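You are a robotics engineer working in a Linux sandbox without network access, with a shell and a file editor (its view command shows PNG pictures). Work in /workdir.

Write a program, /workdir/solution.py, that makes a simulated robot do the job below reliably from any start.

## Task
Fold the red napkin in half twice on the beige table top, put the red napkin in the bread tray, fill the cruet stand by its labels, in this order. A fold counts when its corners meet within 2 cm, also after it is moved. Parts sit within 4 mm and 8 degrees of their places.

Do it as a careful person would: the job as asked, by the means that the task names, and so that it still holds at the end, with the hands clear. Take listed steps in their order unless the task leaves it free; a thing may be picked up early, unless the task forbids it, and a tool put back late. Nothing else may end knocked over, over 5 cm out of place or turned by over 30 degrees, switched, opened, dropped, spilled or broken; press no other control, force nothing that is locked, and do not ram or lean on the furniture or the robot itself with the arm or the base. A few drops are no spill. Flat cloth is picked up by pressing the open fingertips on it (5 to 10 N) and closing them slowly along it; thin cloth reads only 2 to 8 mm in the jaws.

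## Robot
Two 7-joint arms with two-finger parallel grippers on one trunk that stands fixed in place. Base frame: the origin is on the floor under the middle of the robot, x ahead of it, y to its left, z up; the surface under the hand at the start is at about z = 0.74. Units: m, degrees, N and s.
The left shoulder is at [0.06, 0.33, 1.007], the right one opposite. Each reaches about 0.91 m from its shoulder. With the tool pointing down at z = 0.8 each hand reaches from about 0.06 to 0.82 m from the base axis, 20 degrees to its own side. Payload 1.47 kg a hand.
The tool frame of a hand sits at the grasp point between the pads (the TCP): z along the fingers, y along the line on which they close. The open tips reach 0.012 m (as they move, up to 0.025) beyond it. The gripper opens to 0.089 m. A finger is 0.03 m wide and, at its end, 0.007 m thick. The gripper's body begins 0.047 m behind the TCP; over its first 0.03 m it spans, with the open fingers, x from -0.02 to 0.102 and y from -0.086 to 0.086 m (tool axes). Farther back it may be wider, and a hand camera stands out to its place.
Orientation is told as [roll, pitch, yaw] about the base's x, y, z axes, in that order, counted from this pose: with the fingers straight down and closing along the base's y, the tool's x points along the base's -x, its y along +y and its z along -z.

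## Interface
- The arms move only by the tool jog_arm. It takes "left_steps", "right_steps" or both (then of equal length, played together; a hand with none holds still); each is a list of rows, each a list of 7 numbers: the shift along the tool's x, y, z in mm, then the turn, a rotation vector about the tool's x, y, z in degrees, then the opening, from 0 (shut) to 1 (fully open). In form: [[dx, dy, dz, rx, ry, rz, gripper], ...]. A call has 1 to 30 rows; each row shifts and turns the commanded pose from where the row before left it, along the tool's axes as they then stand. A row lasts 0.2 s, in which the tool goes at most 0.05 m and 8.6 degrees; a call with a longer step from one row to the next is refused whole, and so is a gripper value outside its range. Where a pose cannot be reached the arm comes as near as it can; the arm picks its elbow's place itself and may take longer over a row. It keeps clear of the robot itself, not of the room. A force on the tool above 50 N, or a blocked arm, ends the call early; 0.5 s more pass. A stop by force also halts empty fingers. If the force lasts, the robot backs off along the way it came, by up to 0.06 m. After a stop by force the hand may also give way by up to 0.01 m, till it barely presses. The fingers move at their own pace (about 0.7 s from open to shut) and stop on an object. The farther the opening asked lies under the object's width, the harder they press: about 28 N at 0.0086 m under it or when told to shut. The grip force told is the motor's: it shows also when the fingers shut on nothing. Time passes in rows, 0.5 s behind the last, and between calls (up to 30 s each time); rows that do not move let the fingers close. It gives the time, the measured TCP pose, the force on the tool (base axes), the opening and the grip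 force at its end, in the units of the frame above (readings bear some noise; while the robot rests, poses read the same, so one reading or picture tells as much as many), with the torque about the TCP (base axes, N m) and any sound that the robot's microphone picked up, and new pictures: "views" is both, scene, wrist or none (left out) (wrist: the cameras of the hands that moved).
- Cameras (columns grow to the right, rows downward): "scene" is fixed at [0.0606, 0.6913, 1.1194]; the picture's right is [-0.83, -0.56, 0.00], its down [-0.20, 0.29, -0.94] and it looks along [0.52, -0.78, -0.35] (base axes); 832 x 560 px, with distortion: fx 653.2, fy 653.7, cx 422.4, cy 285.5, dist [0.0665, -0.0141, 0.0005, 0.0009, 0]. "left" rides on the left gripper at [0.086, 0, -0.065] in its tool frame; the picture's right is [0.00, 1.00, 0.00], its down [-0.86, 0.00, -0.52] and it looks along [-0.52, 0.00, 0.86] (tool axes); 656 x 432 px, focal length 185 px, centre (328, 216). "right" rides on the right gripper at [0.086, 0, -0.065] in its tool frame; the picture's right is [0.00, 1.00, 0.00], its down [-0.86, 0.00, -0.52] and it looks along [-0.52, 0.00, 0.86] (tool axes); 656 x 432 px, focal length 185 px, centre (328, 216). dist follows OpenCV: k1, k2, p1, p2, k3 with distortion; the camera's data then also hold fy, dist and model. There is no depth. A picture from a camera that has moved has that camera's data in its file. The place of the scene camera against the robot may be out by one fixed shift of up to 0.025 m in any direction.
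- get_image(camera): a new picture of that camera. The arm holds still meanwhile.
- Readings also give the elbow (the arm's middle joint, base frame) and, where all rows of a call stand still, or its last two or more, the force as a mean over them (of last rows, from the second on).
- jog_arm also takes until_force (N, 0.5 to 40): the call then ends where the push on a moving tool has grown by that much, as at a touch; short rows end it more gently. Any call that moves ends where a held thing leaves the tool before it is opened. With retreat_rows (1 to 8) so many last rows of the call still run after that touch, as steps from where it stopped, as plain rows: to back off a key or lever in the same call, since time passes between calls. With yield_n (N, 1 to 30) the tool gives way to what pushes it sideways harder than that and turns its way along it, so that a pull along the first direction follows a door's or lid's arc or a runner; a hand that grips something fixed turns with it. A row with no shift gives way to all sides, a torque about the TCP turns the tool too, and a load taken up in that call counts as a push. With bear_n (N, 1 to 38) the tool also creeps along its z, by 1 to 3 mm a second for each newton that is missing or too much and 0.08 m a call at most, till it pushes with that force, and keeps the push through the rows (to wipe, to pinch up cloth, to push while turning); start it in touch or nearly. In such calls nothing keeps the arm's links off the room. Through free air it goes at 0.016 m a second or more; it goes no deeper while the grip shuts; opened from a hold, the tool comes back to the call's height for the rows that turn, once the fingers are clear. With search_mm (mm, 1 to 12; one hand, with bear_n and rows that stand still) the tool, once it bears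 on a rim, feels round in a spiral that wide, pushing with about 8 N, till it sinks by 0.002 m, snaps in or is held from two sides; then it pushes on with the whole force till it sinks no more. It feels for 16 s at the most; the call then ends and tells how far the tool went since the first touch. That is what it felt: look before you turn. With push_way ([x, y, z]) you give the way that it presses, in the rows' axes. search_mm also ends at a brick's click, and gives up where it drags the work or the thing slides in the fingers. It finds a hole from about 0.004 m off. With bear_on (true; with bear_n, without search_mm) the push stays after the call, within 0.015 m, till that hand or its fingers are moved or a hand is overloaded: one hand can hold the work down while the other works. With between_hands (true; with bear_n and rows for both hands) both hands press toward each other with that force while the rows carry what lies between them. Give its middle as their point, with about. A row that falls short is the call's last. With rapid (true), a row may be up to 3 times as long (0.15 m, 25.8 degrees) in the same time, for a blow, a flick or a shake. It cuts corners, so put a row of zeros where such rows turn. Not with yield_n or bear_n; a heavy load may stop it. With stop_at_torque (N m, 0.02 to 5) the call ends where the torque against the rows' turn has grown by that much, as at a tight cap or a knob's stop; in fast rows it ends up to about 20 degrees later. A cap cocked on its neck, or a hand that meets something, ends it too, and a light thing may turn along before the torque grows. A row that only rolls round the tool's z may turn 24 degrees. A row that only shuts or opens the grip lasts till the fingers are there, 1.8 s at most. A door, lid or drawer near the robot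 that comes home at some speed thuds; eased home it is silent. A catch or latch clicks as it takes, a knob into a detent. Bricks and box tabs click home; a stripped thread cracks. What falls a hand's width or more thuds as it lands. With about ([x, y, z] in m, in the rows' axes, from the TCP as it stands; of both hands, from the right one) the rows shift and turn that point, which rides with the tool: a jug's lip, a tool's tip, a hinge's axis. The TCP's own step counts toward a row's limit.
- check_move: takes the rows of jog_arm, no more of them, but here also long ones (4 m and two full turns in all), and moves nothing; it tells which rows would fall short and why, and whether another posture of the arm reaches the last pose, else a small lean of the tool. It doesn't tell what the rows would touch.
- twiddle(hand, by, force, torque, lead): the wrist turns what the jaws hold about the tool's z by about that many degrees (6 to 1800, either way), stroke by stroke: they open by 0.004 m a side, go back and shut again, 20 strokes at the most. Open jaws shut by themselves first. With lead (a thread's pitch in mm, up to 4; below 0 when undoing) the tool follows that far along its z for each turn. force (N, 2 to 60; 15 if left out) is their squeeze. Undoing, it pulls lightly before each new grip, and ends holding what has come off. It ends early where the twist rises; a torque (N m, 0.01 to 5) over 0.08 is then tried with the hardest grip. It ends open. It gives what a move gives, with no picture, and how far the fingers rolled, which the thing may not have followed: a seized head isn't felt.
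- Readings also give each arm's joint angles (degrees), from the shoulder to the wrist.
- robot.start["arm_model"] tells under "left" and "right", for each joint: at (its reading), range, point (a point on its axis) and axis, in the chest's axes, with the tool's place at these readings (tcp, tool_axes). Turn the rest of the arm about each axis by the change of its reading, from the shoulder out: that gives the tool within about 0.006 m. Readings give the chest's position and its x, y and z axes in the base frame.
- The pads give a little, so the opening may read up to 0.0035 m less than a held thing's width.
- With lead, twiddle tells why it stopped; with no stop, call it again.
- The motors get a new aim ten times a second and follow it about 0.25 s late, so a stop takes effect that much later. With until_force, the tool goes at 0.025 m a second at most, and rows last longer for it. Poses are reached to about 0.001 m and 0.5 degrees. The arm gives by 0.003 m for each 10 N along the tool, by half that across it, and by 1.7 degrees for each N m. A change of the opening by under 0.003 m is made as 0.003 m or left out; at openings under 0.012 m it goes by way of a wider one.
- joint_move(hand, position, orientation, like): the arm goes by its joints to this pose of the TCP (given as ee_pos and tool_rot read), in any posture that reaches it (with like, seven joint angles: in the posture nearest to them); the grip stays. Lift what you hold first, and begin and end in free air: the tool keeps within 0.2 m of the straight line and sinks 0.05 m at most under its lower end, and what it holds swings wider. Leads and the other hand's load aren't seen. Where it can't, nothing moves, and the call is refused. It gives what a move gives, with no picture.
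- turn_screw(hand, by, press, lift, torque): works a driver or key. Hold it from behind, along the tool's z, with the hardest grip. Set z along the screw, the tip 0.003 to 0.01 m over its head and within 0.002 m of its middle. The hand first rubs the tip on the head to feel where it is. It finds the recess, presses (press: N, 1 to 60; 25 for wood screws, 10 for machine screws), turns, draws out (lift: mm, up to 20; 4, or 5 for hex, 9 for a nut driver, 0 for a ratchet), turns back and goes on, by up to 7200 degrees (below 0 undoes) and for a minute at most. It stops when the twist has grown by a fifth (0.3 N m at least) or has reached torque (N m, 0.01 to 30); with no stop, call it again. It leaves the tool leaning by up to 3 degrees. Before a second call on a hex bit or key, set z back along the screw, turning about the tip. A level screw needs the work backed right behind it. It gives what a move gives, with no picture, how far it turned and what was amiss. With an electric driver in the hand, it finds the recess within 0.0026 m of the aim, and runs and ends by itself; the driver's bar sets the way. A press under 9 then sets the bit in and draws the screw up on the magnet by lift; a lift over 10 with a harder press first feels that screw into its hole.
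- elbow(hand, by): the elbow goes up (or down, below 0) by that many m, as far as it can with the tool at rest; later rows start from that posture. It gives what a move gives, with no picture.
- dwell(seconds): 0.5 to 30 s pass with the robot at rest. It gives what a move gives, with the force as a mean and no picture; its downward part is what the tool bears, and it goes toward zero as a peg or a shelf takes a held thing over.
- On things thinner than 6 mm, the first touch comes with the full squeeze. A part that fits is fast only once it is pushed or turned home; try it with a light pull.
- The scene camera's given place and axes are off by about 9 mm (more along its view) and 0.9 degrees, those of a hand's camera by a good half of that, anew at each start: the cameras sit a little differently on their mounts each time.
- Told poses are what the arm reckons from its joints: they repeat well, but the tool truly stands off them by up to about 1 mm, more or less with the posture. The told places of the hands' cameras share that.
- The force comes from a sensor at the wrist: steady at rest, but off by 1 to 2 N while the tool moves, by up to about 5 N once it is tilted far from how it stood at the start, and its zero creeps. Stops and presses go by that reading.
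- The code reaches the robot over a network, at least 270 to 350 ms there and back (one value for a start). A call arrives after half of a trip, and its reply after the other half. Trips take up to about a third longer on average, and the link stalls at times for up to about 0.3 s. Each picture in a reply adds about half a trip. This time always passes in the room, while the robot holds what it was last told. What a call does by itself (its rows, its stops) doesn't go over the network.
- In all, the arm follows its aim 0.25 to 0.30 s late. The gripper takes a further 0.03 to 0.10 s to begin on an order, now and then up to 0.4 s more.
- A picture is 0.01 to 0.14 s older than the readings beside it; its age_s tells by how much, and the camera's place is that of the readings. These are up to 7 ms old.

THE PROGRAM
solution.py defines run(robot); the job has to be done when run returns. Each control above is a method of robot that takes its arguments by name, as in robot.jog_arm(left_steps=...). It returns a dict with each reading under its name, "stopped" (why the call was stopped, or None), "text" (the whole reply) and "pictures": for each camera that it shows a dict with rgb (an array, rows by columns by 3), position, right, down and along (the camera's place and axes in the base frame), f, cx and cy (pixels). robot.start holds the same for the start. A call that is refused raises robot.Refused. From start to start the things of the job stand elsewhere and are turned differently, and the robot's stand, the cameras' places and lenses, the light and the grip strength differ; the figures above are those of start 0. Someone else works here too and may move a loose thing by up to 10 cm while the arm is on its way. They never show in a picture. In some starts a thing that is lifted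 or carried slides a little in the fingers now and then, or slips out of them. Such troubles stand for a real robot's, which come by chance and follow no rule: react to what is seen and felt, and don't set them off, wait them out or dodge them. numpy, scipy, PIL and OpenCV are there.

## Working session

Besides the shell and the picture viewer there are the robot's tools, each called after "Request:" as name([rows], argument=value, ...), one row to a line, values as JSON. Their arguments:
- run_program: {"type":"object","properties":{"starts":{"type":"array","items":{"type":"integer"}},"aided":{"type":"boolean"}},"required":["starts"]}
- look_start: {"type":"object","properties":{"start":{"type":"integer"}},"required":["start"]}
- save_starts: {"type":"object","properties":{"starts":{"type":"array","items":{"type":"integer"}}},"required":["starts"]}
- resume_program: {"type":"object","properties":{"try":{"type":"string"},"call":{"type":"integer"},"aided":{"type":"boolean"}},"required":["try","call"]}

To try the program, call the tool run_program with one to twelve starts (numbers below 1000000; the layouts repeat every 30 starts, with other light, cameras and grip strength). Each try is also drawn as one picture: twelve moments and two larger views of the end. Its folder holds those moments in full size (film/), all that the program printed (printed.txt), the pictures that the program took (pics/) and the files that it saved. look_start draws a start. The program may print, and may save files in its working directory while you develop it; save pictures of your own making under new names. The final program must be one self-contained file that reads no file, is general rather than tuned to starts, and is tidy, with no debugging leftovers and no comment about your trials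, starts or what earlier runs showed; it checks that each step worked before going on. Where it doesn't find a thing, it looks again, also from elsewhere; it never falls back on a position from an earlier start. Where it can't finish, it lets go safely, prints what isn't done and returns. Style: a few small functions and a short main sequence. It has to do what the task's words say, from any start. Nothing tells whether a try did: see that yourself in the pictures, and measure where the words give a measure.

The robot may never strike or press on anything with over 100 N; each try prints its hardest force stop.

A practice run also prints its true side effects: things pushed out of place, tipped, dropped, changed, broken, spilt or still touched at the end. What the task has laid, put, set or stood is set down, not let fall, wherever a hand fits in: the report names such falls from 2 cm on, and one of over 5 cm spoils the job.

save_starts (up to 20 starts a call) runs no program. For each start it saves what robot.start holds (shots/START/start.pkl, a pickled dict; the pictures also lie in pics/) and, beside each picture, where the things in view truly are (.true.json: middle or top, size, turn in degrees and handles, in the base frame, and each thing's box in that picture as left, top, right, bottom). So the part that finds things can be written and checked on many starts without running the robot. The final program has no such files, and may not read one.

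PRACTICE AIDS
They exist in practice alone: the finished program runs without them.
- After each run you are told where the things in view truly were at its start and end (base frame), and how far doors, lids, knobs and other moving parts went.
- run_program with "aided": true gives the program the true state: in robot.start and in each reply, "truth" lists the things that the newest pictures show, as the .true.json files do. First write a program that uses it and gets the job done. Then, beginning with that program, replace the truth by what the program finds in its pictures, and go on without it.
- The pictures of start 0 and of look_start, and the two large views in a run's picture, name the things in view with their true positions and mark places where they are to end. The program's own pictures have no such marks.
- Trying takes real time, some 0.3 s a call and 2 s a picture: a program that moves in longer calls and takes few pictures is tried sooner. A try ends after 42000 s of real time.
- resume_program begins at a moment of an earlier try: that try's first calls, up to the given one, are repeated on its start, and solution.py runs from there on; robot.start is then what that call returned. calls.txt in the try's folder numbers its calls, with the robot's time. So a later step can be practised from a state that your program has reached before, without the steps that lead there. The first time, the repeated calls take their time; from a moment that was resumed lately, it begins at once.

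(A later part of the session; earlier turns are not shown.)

Request:
run_program(starts=[692,690,691,693,695,698,701,703,705,706,712,713], aided=true)

```text
start 692: the program ran to its end; ended at 634 s after 271 calls; force stops 0; side effects: none; picture: runs/032_start692/film.png
truly, at the start (base frame, m): red napkin middle [0.492, 0.121, 0.761], its own corners [[0.439, 0.245, 0.741], [0.483, 0.132, 0.742], [0.54, 0.003, 0.741], [0.455, 0.18, 0.783]], 23% lying open; beige table top top [0.61, 0.05, 0.74], turned -90.0 degrees; set basket top [0.396, -0.092, 0.744], turned -92.0 degrees; salt cellar middle [0.608, -0.255, 0.771], turned -102.0 degrees; pepper pot middle [0.609, -0.092, 0.771], turned -144.0 degrees; oil cruet middle [0.678, -0.17, 0.787], turned 132.0 degrees; vinegar cruet middle [0.733, -0.106, 0.787], turned -111.0 degrees; herb shaker middle [0.697, 0.284, 0.771], turned 16.0 degrees; bread tray middle [0.396, -0.092, 0.757], turned -92.0 degrees; cruet stand middle [0.662, 0.08, 0.752], turned -90.0 degrees
truly, at the end (base frame, m): red napkin middle [0.407, -0.101, 0.749], its own corners [[0.498, -0.041, 0.749], [0.492, -0.054, 0.749], [0.5, -0.021, 0.755], [0.501, -0.043, 0.744]], 26% lying open; beige table top top [0.61, 0.05, 0.74], turned -90.0 degrees; set basket top [0.396, -0.092, 0.744], turned -92.0 degrees; salt cellar middle [0.608, -0.255, 0.771], turned -102.0 degrees; pepper pot middle [0.609, -0.092, 0.771], turned -144.0 degrees; oil cruet middle [0.678, -0.17, 0.787], turned 132.0 degrees; vinegar cruet middle [0.733, -0.106, 0.787], turned -111.0 degrees; herb shaker middle [0.697, 0.284, 0.771], turned 16.0 degrees; bread tray middle [0.396, -0.092, 0.757], turned -92.0 degrees; cruet stand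 middle [0.662, 0.08, 0.752], turned -90.0 degrees; cruet set leaflet middle [0.869, 0.05, 0.873], turned -90.0 degrees
truly, parts that move: dough mixer speed dial turns from 0 (shut) to 120 (open) degrees: 0 at the start, 0 to 0 on the way, 0 at the end; dough mixer guard turns from 0 (shut) to 80 (open) degrees: 0 at the start, 0 to 0 on the way, 0 at the end

start 690: the program ran to its end; ended at 691 s after 285 calls; force stops 0; side effects: none; picture: runs/032_start690/film.png
truly, at the start (base frame, m): red napkin middle [0.484, 0.128, 0.76], its own corners [[0.366, 0.164, 0.757], [0.454, 0.118, 0.741], [0.6, 0.097, 0.741], [0.422, 0.185, 0.765]], 20% lying open; beige table top top [0.66, -0.05, 0.74], turned -90.0 degrees; set basket top [0.433, -0.25, 0.744], turned -89.0 degrees; salt cellar middle [0.845, -0.327, 0.771], turned -75.0 degrees; pepper pot middle [0.484, -0.07, 0.771], turned -162.0 degrees; oil cruet middle [0.678, -0.252, 0.787], turned 99.0 degrees; vinegar cruet middle [0.734, -0.206, 0.787], turned 173.0 degrees; herb shaker middle [0.726, 0.165, 0.771], turned -127.0 degrees; bread tray middle [0.433, -0.25, 0.757], turned -89.0 degrees; cruet stand middle [0.712, -0.02, 0.752], turned -90.0 degrees
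truly, at the end (base frame, m): red napkin middle [0.432, -0.231, 0.751], its own corners [[0.516, -0.142, 0.745], [0.491, -0.203, 0.748], [0.502, -0.148, 0.767], [0.506, -0.153, 0.765]], 28% lying open; beige table top top [0.66, -0.05, 0.74], turned -90.0 degrees; set basket top [0.433, -0.25, 0.744], turned -89.0 degrees; salt cellar middle [0.845, -0.327, 0.771], turned -75.0 degrees; pepper pot middle [0.618, -0.148, 0.771], turned -175.0 degrees; oil cruet middle [0.678, -0.252, 0.787], turned 99.0 degrees; vinegar cruet middle [0.734, -0.206, 0.787], turned 173.0 degrees; herb shaker middle [0.726, 0.165, 0.771], turned -127.0 degrees; bread tray middle [0.433, -0.25, 0.757], turned -89.0 degrees; cruet stand middle [0.712, -0.02, 0.752], turned -90.0 degrees; cruet set leaflet middle [0.899, -0.048, 0.873], turned -94.0 degrees
truly, parts that move: dough mixer speed dial turns from 0 (shut) to 120 (open) degrees: 0 at the start, 0 to 0 on the way, 0 at the end; dough mixer guard turns from 0 (shut) to 80 (open) degrees: 0 at the start, 0 to 0 on the way, 0 at the end; drinks fridge door turns from 0 (shut) to 112 (open) degrees: 0 at the start, 0 to 0 on the way, 0 at the end

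start 691: the program ran to its end; ended at 644 s after 243 calls; force stops 0; side effects: none; picture: runs/032_start691/film.png
truly, at the start (base frame, m): red napkin middle [0.507, 0.167, 0.759], its own corners [[0.457, 0.264, 0.741], [0.476, 0.171, 0.741], [0.603, 0.084, 0.741], [0.451, 0.238, 0.762]], 22% lying open; beige table top top [0.66, 0.0, 0.74], turned -90.0 degrees; set basket top [0.439, -0.19, 0.744], turned -84.0 degrees; salt cellar middle [0.614, 0.001, 0.771], turned -131.0 degrees; pepper pot middle [0.605, -0.167, 0.771], turned 161.0 degrees; oil cruet middle [0.733, -0.163, 0.787], turned 67.0 degrees; vinegar cruet middle [0.625, -0.089, 0.787], turned 116.0 degrees; herb shaker middle [0.751, 0.2, 0.771], turned -86.0 degrees; bread tray middle [0.439, -0.19, 0.757], turned -84.0 degrees; cruet stand middle [0.712, 0.03, 0.752], turned -90.0 degrees
truly, at the end (base frame, m): red napkin middle [0.481, 0.15, 0.742], its own corners [[0.316, -0.015, 0.747], [0.364, 0.287, 0.741], [0.645, 0.319, 0.741], [0.643, -0.015, 0.748]], 97% lying open; beige table top top [0.66, 0.0, 0.74], turned -90.0 degrees; set basket top [0.439, -0.19, 0.744], turned -84.0 degrees; salt cellar middle [0.624, -0.101, 0.771], turned -124.0 degrees; pepper pot middle [0.605, -0.167, 0.771], turned 161.0 degrees; oil cruet middle [0.733, -0.163, 0.787], turned 67.0 degrees; vinegar cruet middle [0.664, -0.222, 0.787], turned 103.0 degrees; herb shaker middle [0.751, 0.2, 0.771], turned -86.0 degrees; cruet stand middle [0.712, 0.03, 0.752], turned -90.0 degrees; bread tray middle [0.439, -0.19, 0.757], turned -84.0 degrees
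truly, parts that move: dough mixer speed dial turns from 0 (shut) to 120 (open) degrees: 0 at the start, 0 to 0 on the way, 0 at the end; dough mixer guard turns from 0 (shut) to 80 (open) degrees: 0 at the start, 0 to 0 on the way, 0 at the end

start 693: the program ran to its end; ended at 508 s after 216 calls; force stops 0; side effects: none; picture: runs/032_start693/film.png
truly, at the start (base frame, m): red napkin middle [0.467, 0.093, 0.761], its own corners [[0.35, 0.122, 0.741], [0.433, 0.074, 0.741], [0.56, 0.084, 0.741], [0.43, 0.146, 0.768]], 19% lying open; beige table top top [0.66, -0.05, 0.74], turned -90.0 degrees; set basket top [0.458, -0.262, 0.744], turned -94.0 degrees; salt cellar middle [0.56, -0.088, 0.771], turned -109.0 degrees; pepper pot middle [0.725, -0.352, 0.771], turned 103.0 degrees; oil cruet middle [0.668, -0.259, 0.787], turned 60.0 degrees; vinegar cruet middle [0.685, -0.187, 0.787], turned 110.0 degrees; herb shaker middle [0.609, 0.151, 0.771], turned -154.0 degrees; bread tray middle [0.458, -0.262, 0.757], turned -94.0 degrees; cruet stand middle [0.712, -0.02, 0.752], turned -90.0 degrees; cruet set leaflet middle [0.873, 0.004, 0.873], turned -87.0 degrees; dough mixer speed dial middle [0.638, 0.507, 0.68], turned to 0.0 degrees (shut 0.0, open 120.0); drinks fridge door middle [0.43, -0.737, 0.956], turned to 0.0 degrees (shut 0.0, open 112.0)
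truly, at the end (base frame, m): red napkin middle [0.432, 0.124, 0.747], its own corners [[0.448, 0.317, 0.741], [0.508, 0.267, 0.745], [0.467, -0.062, 0.741], [0.439, 0.014, 0.751]], 45% lying open; beige table top top [0.66, -0.05, 0.74], turned -90.0 degrees; set basket top [0.458, -0.262, 0.744], turned -94.0 degrees; salt cellar middle [0.643, -0.327, 0.771], turned -118.0 degrees; pepper pot middle [0.725, -0.352, 0.771], turned 103.0 degrees; oil cruet middle [0.668, -0.259, 0.787], turned 60.0 degrees; vinegar cruet middle [0.685, -0.187, 0.787], turned 110.0 degrees; herb shaker middle [0.728, 0.176, 0.771], turned -154.0 degrees; cruet stand middle [0.712, -0.02, 0.752], turned -90.0 degrees; bread tray middle [0.458, -0.262, 0.757], turned -94.0 degrees; cruet set leaflet middle [0.873, 0.004, 0.873], turned -87.0 degrees
truly, parts that move: dough mixer speed dial turns from 0 (shut) to 120 (open) degrees: 0 at the start, 0 to 0 on the way, 0 at the end; drinks fridge door turns from 0 (shut) to 112 (open) degrees: 0 at the start, 0 to 0 on the way, 0 at the end; dough mixer guard turns from 0 (shut) to 80 (open) degrees: 0 at the start, 0 to 0 on the way, 0 at the end

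start 695: the program ran to its end; ended at 542 s after 228 calls; force stops 0; side effects: none; picture: runs/032_start695/film.png
truly, at the start (base frame, m): red napkin middle [0.54, 0.045, 0.756], its own corners [[0.464, 0.149, 0.741], [0.516, 0.055, 0.741], [0.602, -0.012, 0.741], [0.682, 0.09, 0.741]], 29% lying open; beige table top top [0.71, -0.05, 0.74], turned -90.0 degrees; set basket top [0.521, -0.199, 0.744], turned -87.0 degrees; salt cellar middle [0.645, -0.359, 0.771], turned 109.0 degrees; pepper pot middle [0.685, -0.263, 0.771], turned 114.0 degrees; oil cruet middle [0.757, -0.271, 0.787], turned 80.0 degrees; vinegar cruet middle [0.722, -0.188, 0.787], turned 12.0 degrees; herb shaker middle [0.666, -0.044, 0.771], turned 174.0 degrees; bread tray middle [0.521, -0.199, 0.757], turned -87.0 degrees
truly, at the end (base frame, m): red napkin middle [0.45, 0.106, 0.751], its own corners [[0.404, -0.036, 0.741], [0.422, 0.275, 0.75], [0.552, 0.197, 0.749], [0.392, -0.006, 0.783]], 35% lying open; beige table top top [0.71, -0.05, 0.74], turned -90.0 degrees; set basket top [0.521, -0.199, 0.744], turned -87.0 degrees; salt cellar middle [0.645, -0.359, 0.771], turned 109.0 degrees; pepper pot middle [0.685, -0.263, 0.771], turned 114.0 degrees; oil cruet middle [0.757, -0.271, 0.787], turned 80.0 degrees; vinegar cruet middle [0.722, -0.188, 0.787], turned 12.0 degrees; herb shaker middle [0.642, -0.063, 0.756], turned 60.0 degrees; bread tray middle [0.521, -0.199, 0.757], turned -87.0 degrees; cruet stand middle [0.762, -0.02, 0.752], turned -90.0 degrees
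truly, parts that move: dough mixer speed dial turns from 0 (shut) to 120 (open) degrees: 0 at the start, 0 to 0 on the way, 0 at the end; dough mixer guard turns from 0 (shut) to 80 (open) degrees: 0 at the start, 0 to 0 on the way, 0 at the end

start 698: the program ran to its end; ended at 597 s after 246 calls; force stops 0; side effects: none; picture: runs/032_start698/film.png
truly, at the start (base frame, m): red napkin middle [0.452, 0.065, 0.76], its own corners [[0.389, 0.176, 0.745], [0.433, 0.081, 0.74], [0.526, 0.013, 0.741], [0.428, 0.127, 0.794]], 22% lying open; beige table top top [0.66, -0.05, 0.74], turned -90.0 degrees; set basket top [0.44, -0.25, 0.744], turned -90.0 degrees; salt cellar middle [0.601, -0.137, 0.771], turned -137.0 degrees; pepper pot middle [0.712, -0.348, 0.771], turned 23.0 degrees; oil cruet middle [0.783, -0.368, 0.787], turned -87.0 degrees; vinegar cruet middle [0.735, -0.198, 0.787], turned 29.0 degrees; herb shaker middle [0.675, 0.195, 0.771], turned 3.0 degrees; bread tray middle [0.44, -0.25, 0.757], turned -90.0 degrees
truly, at the end (base frame, m): red napkin middle [0.52, 0.123, 0.743], its own corners [[0.351, -0.035, 0.741], [0.372, 0.284, 0.745], [0.619, 0.228, 0.741], [0.597, 0.004, 0.741]], 80% lying open; beige table top top [0.66, -0.05, 0.74], turned -90.0 degrees; set basket top [0.44, -0.25, 0.744], turned -90.0 degrees; salt cellar middle [0.601, -0.137, 0.771], turned -137.0 degrees; pepper pot middle [0.712, -0.348, 0.771], turned 23.0 degrees; oil cruet middle [0.783, -0.368, 0.787], turned -87.0 degrees; vinegar cruet middle [0.735, -0.198, 0.787], turned 29.0 degrees; herb shaker middle [0.724, 0.21, 0.771], turned 7.0 degrees; cruet stand middle [0.712, -0.02, 0.752], turned -90.0 degrees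; bread tray middle [0.44, -0.25, 0.757], turned -90.0 degrees
truly, parts that move: dough mixer speed dial turns from 0 (shut) to 120 (open) degrees: 0 at the start, 0 to 0 on the way, 0 at the end; dough mixer guard turns from 0 (shut) to 80 (open) degrees: 0 at the start, 0 to 0 on the way, 0 at the end; drinks fridge door turns from 0 (shut) to 112 (open) degrees: 0 at the start, 0 to 0 on the way, 0 at the end

start 701: the program ran to its end; ended at 513 s after 217 calls; force stops 0; side effects: none; picture: runs/032_start701/film.png
truly, at the start (base frame, m): red napkin middle [0.425, 0.067, 0.757], its own corners [[0.343, 0.159, 0.741], [0.401, 0.073, 0.74], [0.515, 0.021, 0.741], [0.408, 0.085, 0.783]], 22% lying open; beige table top top [0.61, -0.05, 0.74], turned -90.0 degrees; set basket top [0.442, -0.247, 0.744], turned -100.0 degrees; salt cellar middle [0.667, -0.357, 0.771], turned 146.0 degrees; pepper pot middle [0.711, -0.293, 0.771], turned -166.0 degrees; oil cruet middle [0.63, -0.259, 0.787], turned 99.0 degrees; vinegar cruet middle [0.645, -0.205, 0.787], turned 86.0 degrees; herb shaker middle [0.567, 0.049, 0.771], turned 75.0 degrees; bread tray middle [0.442, -0.247, 0.757], turned -100.0 degrees; drinks fridge door middle [0.38, -0.738, 0.956], turned to 0.0 degrees (shut 0.0, open 112.0); cruet stand middle [0.662, -0.02, 0.752], turned -90.0 degrees
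truly, at the end (base frame, m): red napkin middle [0.319, 0.146, 0.752], its own corners [[0.407, 0.211, 0.741], [0.37, 0.194, 0.764], [0.316, -0.013, 0.744], [0.323, -0.015, 0.749]], 20% lying open; beige table top top [0.61, -0.05, 0.74], turned -90.0 degrees; set basket top [0.442, -0.247, 0.744], turned -100.0 degrees; salt cellar middle [0.667, -0.357, 0.771], turned 146.0 degrees; pepper pot middle [0.711, -0.293, 0.771], turned -166.0 degrees; oil cruet middle [0.63, -0.259, 0.787], turned 99.0 degrees; vinegar cruet middle [0.645, -0.205, 0.787], turned 86.0 degrees; herb shaker middle [0.677, 0.17, 0.771], turned 75.0 degrees; cruet stand middle [0.662, -0.02, 0.752], turned -90.0 degrees; bread tray middle [0.442, -0.247, 0.757], turned -100.0 degrees
truly, parts that move: drinks fridge door turns from 0 (shut) to 112 (open) degrees: 0 at the start, 0 to 0 on the way, 0 at the end; dough mixer speed dial turns from 0 (shut) to 120 (open) degrees: 0 at the start, 0 to 0 on the way, 0 at the end; dough mixer guard turns from 0 (shut) to 80 (open) degrees: 0 at the start, 0 to 0 on the way, 0 at the end

start 703: the program ran to its end; ended at 515 s after 231 calls; force stops 0; side effects: none; picture: runs/032_start703/film.png
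truly, at the start (base frame, m): red napkin middle [0.446, 0.169, 0.759], its own corners [[0.352, 0.255, 0.749], [0.43, 0.173, 0.741], [0.53, 0.142, 0.741], [0.408, 0.207, 0.782]], 22% lying open; beige table top top [0.56, 0.0, 0.74], turned -90.0 degrees; set basket top [0.417, -0.212, 0.744], turned -89.0 degrees; salt cellar middle [0.507, -0.036, 0.771], turned 113.0 degrees; pepper pot middle [0.663, -0.13, 0.771], turned -96.0 degrees; oil cruet middle [0.604, -0.282, 0.787], turned -145.0 degrees; vinegar cruet middle [0.602, -0.163, 0.787], turned -114.0 degrees; herb shaker middle [0.531, 0.279, 0.771], turned 79.0 degrees; bread tray middle [0.417, -0.212, 0.757], turned -89.0 degrees; cruet stand middle [0.612, 0.03, 0.752], turned -90.0 degrees; cruet set leaflet middle [0.807, -0.042, 0.873], turned -90.0 degrees
truly, at the end (base frame, m): red napkin middle [0.37, 0.169, 0.745], its own corners [[0.483, 0.014, 0.741], [0.292, 0.013, 0.75], [0.297, 0.327, 0.746], [0.487, 0.331, 0.747]], 65% lying open; beige table top top [0.56, 0.0, 0.74], turned -90.0 degrees; set basket top [0.417, -0.212, 0.744], turned -89.0 degrees; salt cellar middle [0.244, -0.098, 0.771], turned 116.0 degrees; pepper pot middle [0.663, -0.13, 0.771], turned -96.0 degrees; oil cruet middle [0.604, -0.282, 0.787], turned -145.0 degrees; vinegar cruet middle [0.602, -0.163, 0.787], turned -114.0 degrees; herb shaker middle [0.622, 0.284, 0.771], turned 79.0 degrees; cruet stand middle [0.612, 0.03, 0.752], turned -90.0 degrees; bread tray middle [0.417, -0.212, 0.757], turned -89.0 degrees
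truly, parts that move: dough mixer speed dial turns from 0 (shut) to 120 (open) degrees: 0 at the start, 0 to 0 on the way, 0 at the end; dough mixer guard turns from 0 (shut) to 80 (open) degrees: 0 at the start, 0 to 0 on the way, 0 at the end; drinks fridge door turns from 0 (shut) to 112 (open) degrees: 0 at the start, 0 to 0 on the way, 0 at the end

start 705: the program ran to its end; ended at 521 s after 229 calls; force stops 0; side effects: none; picture: runs/032_start705/film.png
truly, at the start (base frame, m): red napkin middle [0.494, 0.176, 0.758], its own corners [[0.4, 0.266, 0.759], [0.472, 0.192, 0.741], [0.584, 0.123, 0.741], [0.462, 0.236, 0.772]], 22% lying open; beige table top top [0.66, 0.05, 0.74], turned -90.0 degrees; set basket top [0.427, -0.15, 0.744], turned -93.0 degrees; salt cellar middle [0.653, -0.237, 0.771], turned -123.0 degrees; pepper pot middle [0.619, -0.002, 0.771], turned 119.0 degrees; oil cruet middle [0.724, -0.211, 0.787], turned -72.0 degrees; vinegar cruet middle [0.668, -0.09, 0.787], turned 39.0 degrees; herb shaker middle [0.733, 0.26, 0.771], turned 95.0 degrees; bread tray middle [0.427, -0.15, 0.757], turned -93.0 degrees
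truly, at the end (base frame, m): red napkin middle [0.454, 0.265, 0.742], its own corners [[0.342, 0.059, 0.747], [0.451, 0.354, 0.744], [0.549, 0.428, 0.681], [0.594, 0.186, 0.741]], 68% lying open; beige table top top [0.66, 0.05, 0.74], turned -90.0 degrees; set basket top [0.427, -0.15, 0.744], turned -93.0 degrees; salt cellar middle [0.653, -0.237, 0.771], turned -123.0 degrees; pepper pot middle [0.604, -0.127, 0.771], turned 109.0 degrees; oil cruet middle [0.724, -0.211, 0.787], turned -72.0 degrees; vinegar cruet middle [0.668, -0.09, 0.787], turned 39.0 degrees; herb shaker middle [0.733, 0.26, 0.771], turned 95.0 degrees; cruet stand middle [0.712, 0.08, 0.752], turned -90.0 degrees; bread tray middle [0.427, -0.15, 0.757], turned -93.0 degrees
truly, parts that move: dough mixer speed dial turns from 0 (shut) to 120 (open) degrees: 0 at the start, 0 to 0 on the way, 0 at the end; dough mixer guard turns from 0 (shut) to 80 (open) degrees: 0 at the start, 0 to 0 on the way, 0 at the end; drinks fridge door turns from 0 (shut) to 112 (open) degrees: 0 at the start, 0 to 0 on the way, 0 at the end

start 706: the program ran to its end; ended at 683 s after 280 calls; force stops 0; side effects: none; picture: runs/032_start706/film.png
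truly, at the start (base frame, m): red napkin middle [0.469, 0.056, 0.758], its own corners [[0.364, 0.133, 0.741], [0.444, 0.067, 0.741], [0.575, 0.016, 0.741], [0.44, 0.131, 0.765]], 24% lying open; beige table top top [0.56, 0.0, 0.74], turned -90.0 degrees; set basket top [0.327, -0.177, 0.744], turned -89.0 degrees; salt cellar middle [0.525, -0.231, 0.771], turned -2.0 degrees; pepper pot middle [0.522, -0.153, 0.771], turned -72.0 degrees; oil cruet middle [0.611, -0.273, 0.787], turned -8.0 degrees; vinegar cruet middle [0.616, -0.204, 0.787], turned 92.0 degrees; herb shaker middle [0.488, 0.3, 0.771], turned 16.0 degrees; bread tray middle [0.327, -0.177, 0.757], turned -89.0 degrees; cruet stand middle [0.612, 0.03, 0.752], turned -90.0 degrees
truly, at the end (base frame, m): red napkin middle [0.337, -0.197, 0.75], its own corners [[0.408, -0.102, 0.745], [0.405, -0.119, 0.758], [0.421, -0.122, 0.749], [0.401, -0.135, 0.745]], 25% lying open; beige table top top [0.56, 0.0, 0.74], turned -90.0 degrees; set basket top [0.327, -0.177, 0.744], turned -89.0 degrees; salt cellar middle [0.525, -0.231, 0.771], turned -2.0 degrees; pepper pot middle [0.522, -0.153, 0.771], turned -72.0 degrees; oil cruet middle [0.611, -0.273, 0.787], turned -8.0 degrees; vinegar cruet middle [0.616, -0.204, 0.787], turned 92.0 degrees; herb shaker middle [0.619, 0.304, 0.771], turned 17.0 degrees; bread tray middle [0.327, -0.177, 0.757], turned -89.0 degrees; cruet stand middle [0.612, 0.03, 0.752], turned -90.0 degrees; cruet set leaflet middle [0.794, -0.104, 0.873], turned -92.0 degrees
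truly, parts that move: dough mixer speed dial turns from 0 (shut) to 120 (open) degrees: 0 at the start, 0 to 0 on the way, 0 at the end; dough mixer guard turns from 0 (shut) to 80 (open) degrees: 0 at the start, 0 to 0 on the way, 0 at the end

start 712: the program ran to its end; ended at 554 s after 233 calls; force stops 0; side effects: none; picture: runs/032_start712/film.png
truly, at the start (base frame, m): red napkin middle [0.588, 0.274, 0.758], its own corners [[0.492, 0.372, 0.741], [0.566, 0.281, 0.741], [0.71, 0.228, 0.741], [0.573, 0.349, 0.769]], 23% lying open; beige table top top [0.71, 0.1, 0.74], turned -90.0 degrees; set basket top [0.466, -0.026, 0.744], turned -90.0 degrees; salt cellar middle [0.715, -0.153, 0.771], turned 103.0 degrees; pepper pot middle [0.644, 0.084, 0.771], turned 11.0 degrees; oil cruet middle [0.641, -0.101, 0.787], turned -133.0 degrees; vinegar cruet middle [0.67, -0.024, 0.787], turned 44.0 degrees; herb shaker middle [0.684, 0.36, 0.771], turned 111.0 degrees; bread tray middle [0.466, -0.026, 0.757], turned -90.0 degrees; cruet stand middle [0.762, 0.13, 0.752], turned -90.0 degrees; drinks fridge door middle [0.48, -0.587, 0.956], turned to 0.0 degrees (shut 0.0, open 112.0)
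truly, at the end (base frame, m): red napkin middle [0.486, 0.267, 0.747], its own corners [[0.4, 0.103, 0.741], [0.579, 0.29, 0.741], [0.438, 0.478, 0.748], [0.658, 0.242, 0.748]], 51% lying open; beige table top top [0.71, 0.1, 0.74], turned -90.0 degrees; set basket top [0.387, -0.03, 0.744], turned -83.0 degrees; salt cellar middle [0.715, -0.153, 0.771], turned 103.0 degrees; pepper pot middle [0.756, -0.06, 0.771], turned -3.0 degrees; oil cruet middle [0.641, -0.101, 0.787], turned -133.0 degrees; vinegar cruet middle [0.636, -0.178, 0.787], turned 32.0 degrees; herb shaker middle [0.776, 0.362, 0.771], turned 110.0 degrees; bread tray middle [0.387, -0.03, 0.757], turned -83.0 degrees; cruet stand middle [0.762, 0.13, 0.752], turned -90.0 degrees
truly, parts that move: drinks fridge door turns from 0 (shut) to 112 (open) degrees: 0 at the start, 0 to 0 on the way, 0 at the end; dough mixer speed dial turns from 0 (shut) to 120 (open) degrees: 0 at the start, 0 to 0 on the way, 0 at the end; dough mixer guard turns from 0 (shut) to 80 (open) degrees: 0 at the start, 0 to 0 on the way, 0 at the end

start 713: the program ran to its end; ended at 484 s after 206 calls; force stops 0; side effects: none; picture: runs/032_start713/film.png
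truly, at the start (base frame, m): red napkin middle [0.487, 0.107, 0.759], its own corners [[0.403, 0.202, 0.749], [0.47, 0.114, 0.741], [0.575, 0.026, 0.741], [0.432, 0.12, 0.773]], 20% lying open; beige table top top [0.61, 0.0, 0.74], turned -90.0 degrees; set basket top [0.385, -0.184, 0.744], turned -90.0 degrees; salt cellar middle [0.611, -0.196, 0.771], turned -23.0 degrees; pepper pot middle [0.607, -0.281, 0.771], turned -108.0 degrees; oil cruet middle [0.692, -0.157, 0.787], turned 88.0 degrees; vinegar cruet middle [0.549, -0.013, 0.787], turned 83.0 degrees; herb shaker middle [0.689, 0.223, 0.771], turned -105.0 degrees; bread tray middle [0.385, -0.184, 0.757], turned -90.0 degrees; cruet stand middle [0.662, 0.03, 0.752], turned -90.0 degrees
truly, at the end (base frame, m): red napkin middle [0.478, 0.166, 0.746], its own corners [[0.594, 0.048, 0.741], [0.279, 0.099, 0.748], [0.555, 0.05, 0.742], [0.601, 0.347, 0.758]], 49% lying open; beige table top top [0.61, 0.0, 0.74], turned -90.0 degrees; set basket top [0.385, -0.184, 0.744], turned -90.0 degrees; salt cellar middle [0.611, -0.196, 0.771], turned -23.0 degrees; pepper pot middle [0.607, -0.281, 0.771], turned -108.0 degrees; oil cruet middle [0.692, -0.157, 0.787], turned 88.0 degrees; vinegar cruet middle [0.673, -0.242, 0.787], turned 73.0 degrees; herb shaker middle [0.689, 0.223, 0.771], turned -105.0 degrees; cruet stand middle [0.662, 0.03, 0.752], turned -90.0 degrees; bread tray middle [0.385, -0.184, 0.757], turned -90.0 degrees
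truly, parts that move: dough mixer speed dial turns from 0 (shut) to 120 (open) degrees: 0 at the start, 0 to 0 on the way, 0 at the end; dough mixer guard turns from 0 (shut) to 80 (open) degrees: 0 at the start, 0 to 0 on the way, 0 at the end
```

```bash
cd /workdir && cat w/sum.py | head -30; cat w/g1.py; for d in runs/032*; do echo == $d; grep -E "ROUND|HEMGAPS|GAP|DEPTH|Error|Failed|STOP|SOUND|REFUSED|VAR" $d/log.txt | awk '{ if ($1=="ROUND") printf "R%s:%s ", $2,$6; else if ($1=="VAR") printf "\n[%s] ", $2; else if ($1=="tray") printf "tray%s ", $NF; else printf "%s ", $0 }' | cut -c1-420; echo; done
```

```text
import sys,re,glob
for run in sorted(glob.glob('/workdir/runs/'+sys.argv[1]),key=lambda r:[int(x) for x in re.findall(r'\d+',r)]):
    out=[];w=[]
    for l in open(run+'/log.txt'):
        if l.startswith('ROUND'):
            p=l.split(); out.append(f"\n R{p[1]} #{p[3]} a{p[5]}")
        elif l.startswith('pair'): p=l.split(); out.append(('H' if p[1]=='True' else 'S' if p[1]=='S' else 'T')+('flip' if p[2]=='True' else ''))
        elif l.startswith(('CHEW','VAR')): out.append(l.strip())
        elif ' pinched ' in l and 'NAP' not in l: out.append('w%.0f'%(1e4*float(l.split()[-1])))
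        elif 'NAP' in l and 'mm' in l:
            m=[int(x) for x in re.findall(r'\d+',l.split('mm')[1])]; tag=l.split()[1]; tag='' if tag.startswith('[') else tag
            if tag in ('pinched',): continue
            if m[0]>250 and tag in ('','pull'): out.append(f'{tag}[{m[0]} {m[3]} d{m[4]}/{m[5]}]')
            elif m[1]<70 and m[2]>200: out.append(f'{tag}[{m[0]} {m[1]}]')
            elif m[5]<140: out.append(f'{tag}<{m[0]} {m[1]} {m[5]}>')
        elif 'STOP' in l and 'as much as was asked' not in l: out.append('STOP:'+l.split('STOP')[1][10:80].strip())
        elif l.startswith(('SHORT','REFUSED','Failed','solution.Failed')) or 'Error' in l or 'Failed:' in l: out.append(l.strip()[:70])
    print(run.split('/')[-1],' '.join(out).replace('\n ',' |' if len(sys.argv)>2 else '\n '))
# corner vectors in fold-2 axes (along, hem, z) relative to their mean
import sys,glob,re,numpy as np,ast
np.set_printoptions(precision=0,suppress=True,linewidth=200)
for r in sorted(sum((glob.glob('runs/'+p) for p in sys.argv[1:]),[])):
    L=open(r+'/log.txt').read().split('\n'); k=[i for i,l in enumerate(L) if l.startswith('ROUND F1')]
    if not k: continue
    ax=None; out=[]
    for l in L[k[0]:]:
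        m=re.match(r'  NAP (\w*) ?(\[\[.*\]\])',l)
        if not m: continue
        c=np.array(ast.literal_eval(m.group(2)))*1000; d=np.linalg.norm(c[:,None]-c,axis=2)
        if ax is None:
            o=np.argsort(c[:,0]); near=sorted(o[:2],key=lambda i:c[i,2]); far=sorted(o[2:],key=lambda i:c[i,2])
            a=(c[far].mean(0)-c[near].mean(0))*(1,1,0); a/=np.linalg.norm(a); ax=np.array([a,(-a[1],a[0],0),(0,0,1)])
        if d.max()>200: out.append(f'{m.group(1) or "-"}: near{(ax@(c[near[1]]-c[near[0]]))[:2]} far{(ax@(c[far[1]]-c[far[0]]))[:2]}')
        else: out.append(f'{m.group(1) or "-"}({d.max():.0f}): '+' '.join(n+str((c[i]-c[far[0]])@ax.T) for n,i in (('fT',far[1]),('nB',near[0]),('nT',near[1]))))
    print(r[5:]); print(re.sub(r'\. *',' ','\n'.join('   '+x for x in dict.fromkeys(out))))
== runs/032_start690
  #25 t55.6 STOP stopped in row 7 (right hand): the force on the tool changed by as much as was asked; the  
[EBDAC] R0:0.177   #38 t93.1 STOP stopped in row 3 (right hand): the force on the tool changed by as much as was asked; the  R1:0.42 R2:0.706 R3:0.987   #74 t193.9 STOP stopped in row 9 (right hand): the force on the tool changed by as much as was asked; the  RF1:0.515 HEMGAPS [0.009 0.027] 
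[DCEAB] R0:0.515 R1:0.463   #116 t285.7 STOP stopped in row 3 (right hand): the force on the tool changed by as much as was asked; the  R2:0.475 R3:0.412   #140 t346.7 STOP stopped in row 1 (right hand): the force on the tool changed by as much as was asked; the  R4:0.808 R5:0.944 R5s:0.998 R6:1.023 R6s:1.022   #200 t520.2 STOP stopped in row 8 (right hand): the force on the tool changed by as much as was asked; the 

== runs/032_start691
  #24 t56.7 STOP stopped in row 7 (right hand): the force on the tool changed by as much as was asked; the    #35 t76.6 STOP stopped in row 8 (right hand): the force on the tool changed by as much as was asked; the  
[DCEAB] R0:0.208   #48 t107.4 STOP stopped in row 3 (right hand): the force on the tool changed by as much as was asked; the  R1:0.348 R2:0.352   #70 t165.9 STOP stopped in row 1 (right hand): the force on the tool changed by as much as was asked; the  R3:0.624 R4:0.848 R5:0.929 R5s:0.938 R6:0.96 R7:1.014 R7s:1.023 R8:1.029 R8s:1.015 R9:0.949 R9s:0.816 R10:0.975 R10s:0.99 R11:0.989 R11s:0.984 R12:1.028     if time.ti

== runs/032_start692

[ADCEB] R0:0.228 R1:0.331 R2:0.333   #48 t125.3 STOP stopped in row 2 (right hand): the force on the tool changed by as much as was asked; the  R3:0.398 R4:0.827 R5:1.032   #84 t223.8 STOP stopped in row 8 (right hand): the force on the tool changed by as much as was asked; the  RF1:0.527 HEMGAPS [0.008 0.002] GAP 0.0269 
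[EBDAC] R0:0.345 R1:0.411   #162 t398.8 STOP stopped in row 1 (right hand): the force on the tool changed by as much as was asked; the  R2:0.775 R3:1.022   #187 t464.8 STOP stopped in row 6 (right hand): the force on the tool changed by as much as was asked; the  RF1:0.528 HEMGAPS [-0.001  0.005] GAP 0.0042 tray0.012 tray0.024 GAP 0.0307     if time.time()-_t0>WALL-300: raise Failed('wall cap') <run_path>.Failed: wal

== runs/032_start693
  #24 t54.3 STOP stopped in row 7 (left hand): the force on the tool changed by as much as was asked; the c   #36 t79.9 STOP stopped in row 13 (right hand): the force on the tool changed by as much as was asked; the 
[ADCEB] R0:0.181   #49 t115.8 STOP stopped in row 3 (right hand): the force on the tool changed by as much as was asked; the  R1:0.52 R2:0.982 R2s:1.004   #81 t195.1 STOP stopped in row 10 (right hand): the force on the tool changed by as much as was asked; the RF1:0.507 HEMGAPS [0.01  0.004] RF1:0.5 HEMGAPS [0.01  0.006] GAP 0.0198 tray0.02 tray0.006 GAP 0.033 
[EBDAC] R0:0.439   #195 t448.1 STOP stopped in row 1 (right hand): the force on the tool changed by as much as was asked; the  R1:0.257   #208 t487.7 STOP stopped in row 2 (right hand): the force on the tool changed by as much as was asked; the  R2:0.457     if time.time() - _t0 > WALL and tag[0] != 'F': raise Failed('wall cap') <run_path>.Failed: wall cap 

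== runs/032_start695
  #23 t48.8 STOP stopped in row 5 (left hand): the held thing left the tool; the commanded pose is now the  
[EBDAC] R0:0.287   #53 t121.3 STOP stopped in row 4 (right hand): the force on the tool changed by as much as was asked; the  R1:0.569 R2:0.923 R2s:0.965 R3:1.03   #101 t248.9 STOP stopped in row 5 (right hand): the force on the tool changed by as much as was asked; the  RF1:0.521 HEMGAPS [0.01  0.008] GAP 0.0184 tray0.02 GAP 0.0285 
[DCEAB] R0:0.33   #194 t449.3 STOP stopped in row 1 (right hand): the force on the tool changed by as much as was asked; the  R1:0.334   #207 t491.5 STOP stopped in row 1 (right hand): the force on the tool changed by as much as was asked; the  R2:0.379   #220 t525.7 STOP stopped in row 1 (right hand): the force on the tool changed by as much as was asked; the  R3:0.35     if time.time() - _t0 > WALL and tag[0] != 'F

== runs/032_start698
  #45 t93.2 STOP stopped in row 7 (left hand): the force on the tool changed by as much as was asked; the c 
[DCEAB] R0:0.207   #58 t128.8 STOP stopped in row 2 (right hand): the force on the tool changed by as much as was asked; the  R1:0.436 R2:0.948 R2s:0.977 R3:1.033   #110 t280.2 STOP stopped in row 7 (right hand): the force on the tool changed by as much as was asked; the  RF1:0.52 HEMGAPS [0.015 0.009] GAP 0.0273 tray0.02 tray0.006 GAP 0.0443 
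[ADCEB] R0:0.33   #212 t503.6 STOP stopped in row 1 (right hand): the force on the tool changed by as much as was asked; the  R1:0.669 R2:0.854 R2s:0.859     if time.time() - _t0 > WALL and tag[0] != 'F': raise Failed('wall cap') <run_path>.Failed: wall cap 

== runs/032_start701
  #24 t49.1 STOP stopped in row 7 (left hand): the force on the tool changed by as much as was asked; the c 
[ADCEB] R0:0.208   #37 t85.8 STOP stopped in row 3 (right hand): the force on the tool changed by as much as was asked; the  R1:0.598 R2:1.002   #62 t156.2 STOP stopped in row 12 (right hand): the force on the tool changed by as much as was asked; the   #68 t168.3 STOP stopped in row 5 (right hand): the force on the tool changed by as much as was asked; the  
[EBDAC] R0:0.973   #85 t214.3 STOP stopped in row 7 (right hand): the force on the tool changed by as much as was asked; the  RF1:0.516 HEMGAPS [0.012 0.01 ] GAP 0.0399 
[DCEAB] R0:0.231 R1:0.459 R2:0.508 R3:0.503   #183 t427.2 STOP stopped in row 1 (right hand): the force on the tool changed by as much as was asked; the  R4:0.313   #196 t462.1 STOP stopped in row 1 (right hand): the force on the tool changed by as much as was asked; the  R5:0.221   #209 t496.5 STOP stopped in row 1 (right hand): the force on the tool changed by as much as was asked; the  R6:0.189     if time.time() 

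== runs/032_start703
  #24 t50.2 STOP stopped in row 6 (left hand): the force on the tool changed by as much as was asked; the c   #35 t70.1 STOP stopped in row 8 (left hand): the force on the tool changed by as much as was asked; the c 
[EBDAC] R0:0.197 R1:0.547 R2:0.973 R3:0.997 R4:1.009   #95 t216.7 STOP stopped in row 6 (right hand): the force on the tool changed by as much as was asked; the  RF1:0.522 HEMGAPS [0.008 0.013] GAP 0.0084 tray0.012 tray0.024 GAP 0.0328 
[DCEAB] R0:0.304 R1:0.318   #210 t463.8 STOP stopped in row 1 (right hand): the force on the tool changed by as much as was asked; the  R2:0.627   #223 t497.9 STOP stopped in row 1 (right hand): the force on the tool changed by as much as was asked; the  R3:0.694     if time.time() - _t0 > WALL and tag[0] != 'F': raise Failed('wall cap') <run_path>.Failed: wall cap 

== runs/032_start705
  #25 t57.0 STOP stopped in row 7 (right hand): the force on the tool changed by as much as was asked; the  
[DCEAB] R0:0.207   #38 t90.2 STOP stopped in row 2 (right hand): the force on the tool changed by as much as was asked; the  R1:0.408 R2:0.97 R2s:0.985   #74 t188.2 STOP stopped in row 7 (right hand): the force on the tool changed by as much as was asked; the  RF1:0.496 HEMGAPS [0.007 0.028] 
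[ADCEB] R0:0.496 R1:0.924 R2:1.017   #128 t302.8 STOP stopped in row 11 (right hand): the force on the tool changed by as much as was asked; the RF1:0.51 HEMGAPS [0.012 0.004] GAP 0.0115 tray0.02 GAP 0.0188 
[EBDAC] R0:0.365   #221 t501.2 STOP stopped in row 1 (right hand): the force on the tool changed by as much as was asked; the  R1:0.691     if time.time() - _t0 > WALL and tag[0] != 'F': raise Failed('wall cap') <run_path>.Failed: wall cap 

== runs/032_start706
  #24 t51.5 STOP stopped in row 8 (left hand): the force on the tool changed by as much as was asked; the c 
[ADCEB] R0:0.227 R1:0.564 R2:0.927 R2s:0.958 R3:0.88 R4:0.845 R5:0.883 R6:0.916 R6s:0.919 R7:0.926 R8:0.902 R8s:0.91 R9:0.91 R9s:0.909 R10:0.969 R11:1.0   #196 t518.6 STOP stopped in row 8 (right hand): the force on the tool changed by as much as was asked; the    #197 t522.7 STOP stopped in row 13 (left hand): the arm was blocked (arm near the other arm); the commanded RF1:0.505 HEMGAPS [ 0.014 -0.002] GAP 0.0236 tr

== runs/032_start712
  #25 t53.9 STOP stopped in row 4 (left hand): the force on the tool changed by as much as was asked; the c   #37 t79.4 STOP stopped in row 8 (right hand): the force on the tool changed by as much as was asked; the    #48 t102.0 STOP stopped in row 7 (right hand): the force on the tool changed by as much as was asked; the  
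[EBDAC] R0:0.214 R1:0.375 R2:0.263 R3:0.771 R4:0.525 R5:0.953 RF1:0.523 HEMGAPS [0.05  0.004] 
[DCEAB] R0:0.523 R1:0.944 R1s:0.941 R2:0.965   #183 t438.5 STOP stopped in row 7 (right hand): the force on the tool changed by as much as was asked; the  RF1:0.524 HEMGAPS [0.05  0.005] 
[ADCEB] R0:0.523 R1:0.469 R2:0.521     if time.time() - _t0 > WALL and tag[0] != 'F': raise Failed('wall cap') <run_path>.Failed: wall cap 

== runs/032_start713
  #25 t55.4 STOP stopped in row 8 (right hand): the force on the tool changed by as much as was asked; the  
[DCEAB] R0:0.187 R1:0.543 R2:0.987 R2s:0.99   #70 t176.5 STOP stopped in row 10 (right hand): the force on the tool changed by as much as was asked; the RF1:0.524 HEMGAPS [0.016 0.006] GAP 0.0035 tray0.02 GAP 0.0229 
[ADCEB] R0:0.253   #163 t371.9 STOP stopped in row 1 (right hand): the force on the tool changed by as much as was asked; the  R1:0.389 R2:0.587 R3:0.464 R4:0.504     if time.time() - _t0 > WALL and tag[0] != 'F': raise Failed('wall cap') <run_path>.Failed: wall cap 
```

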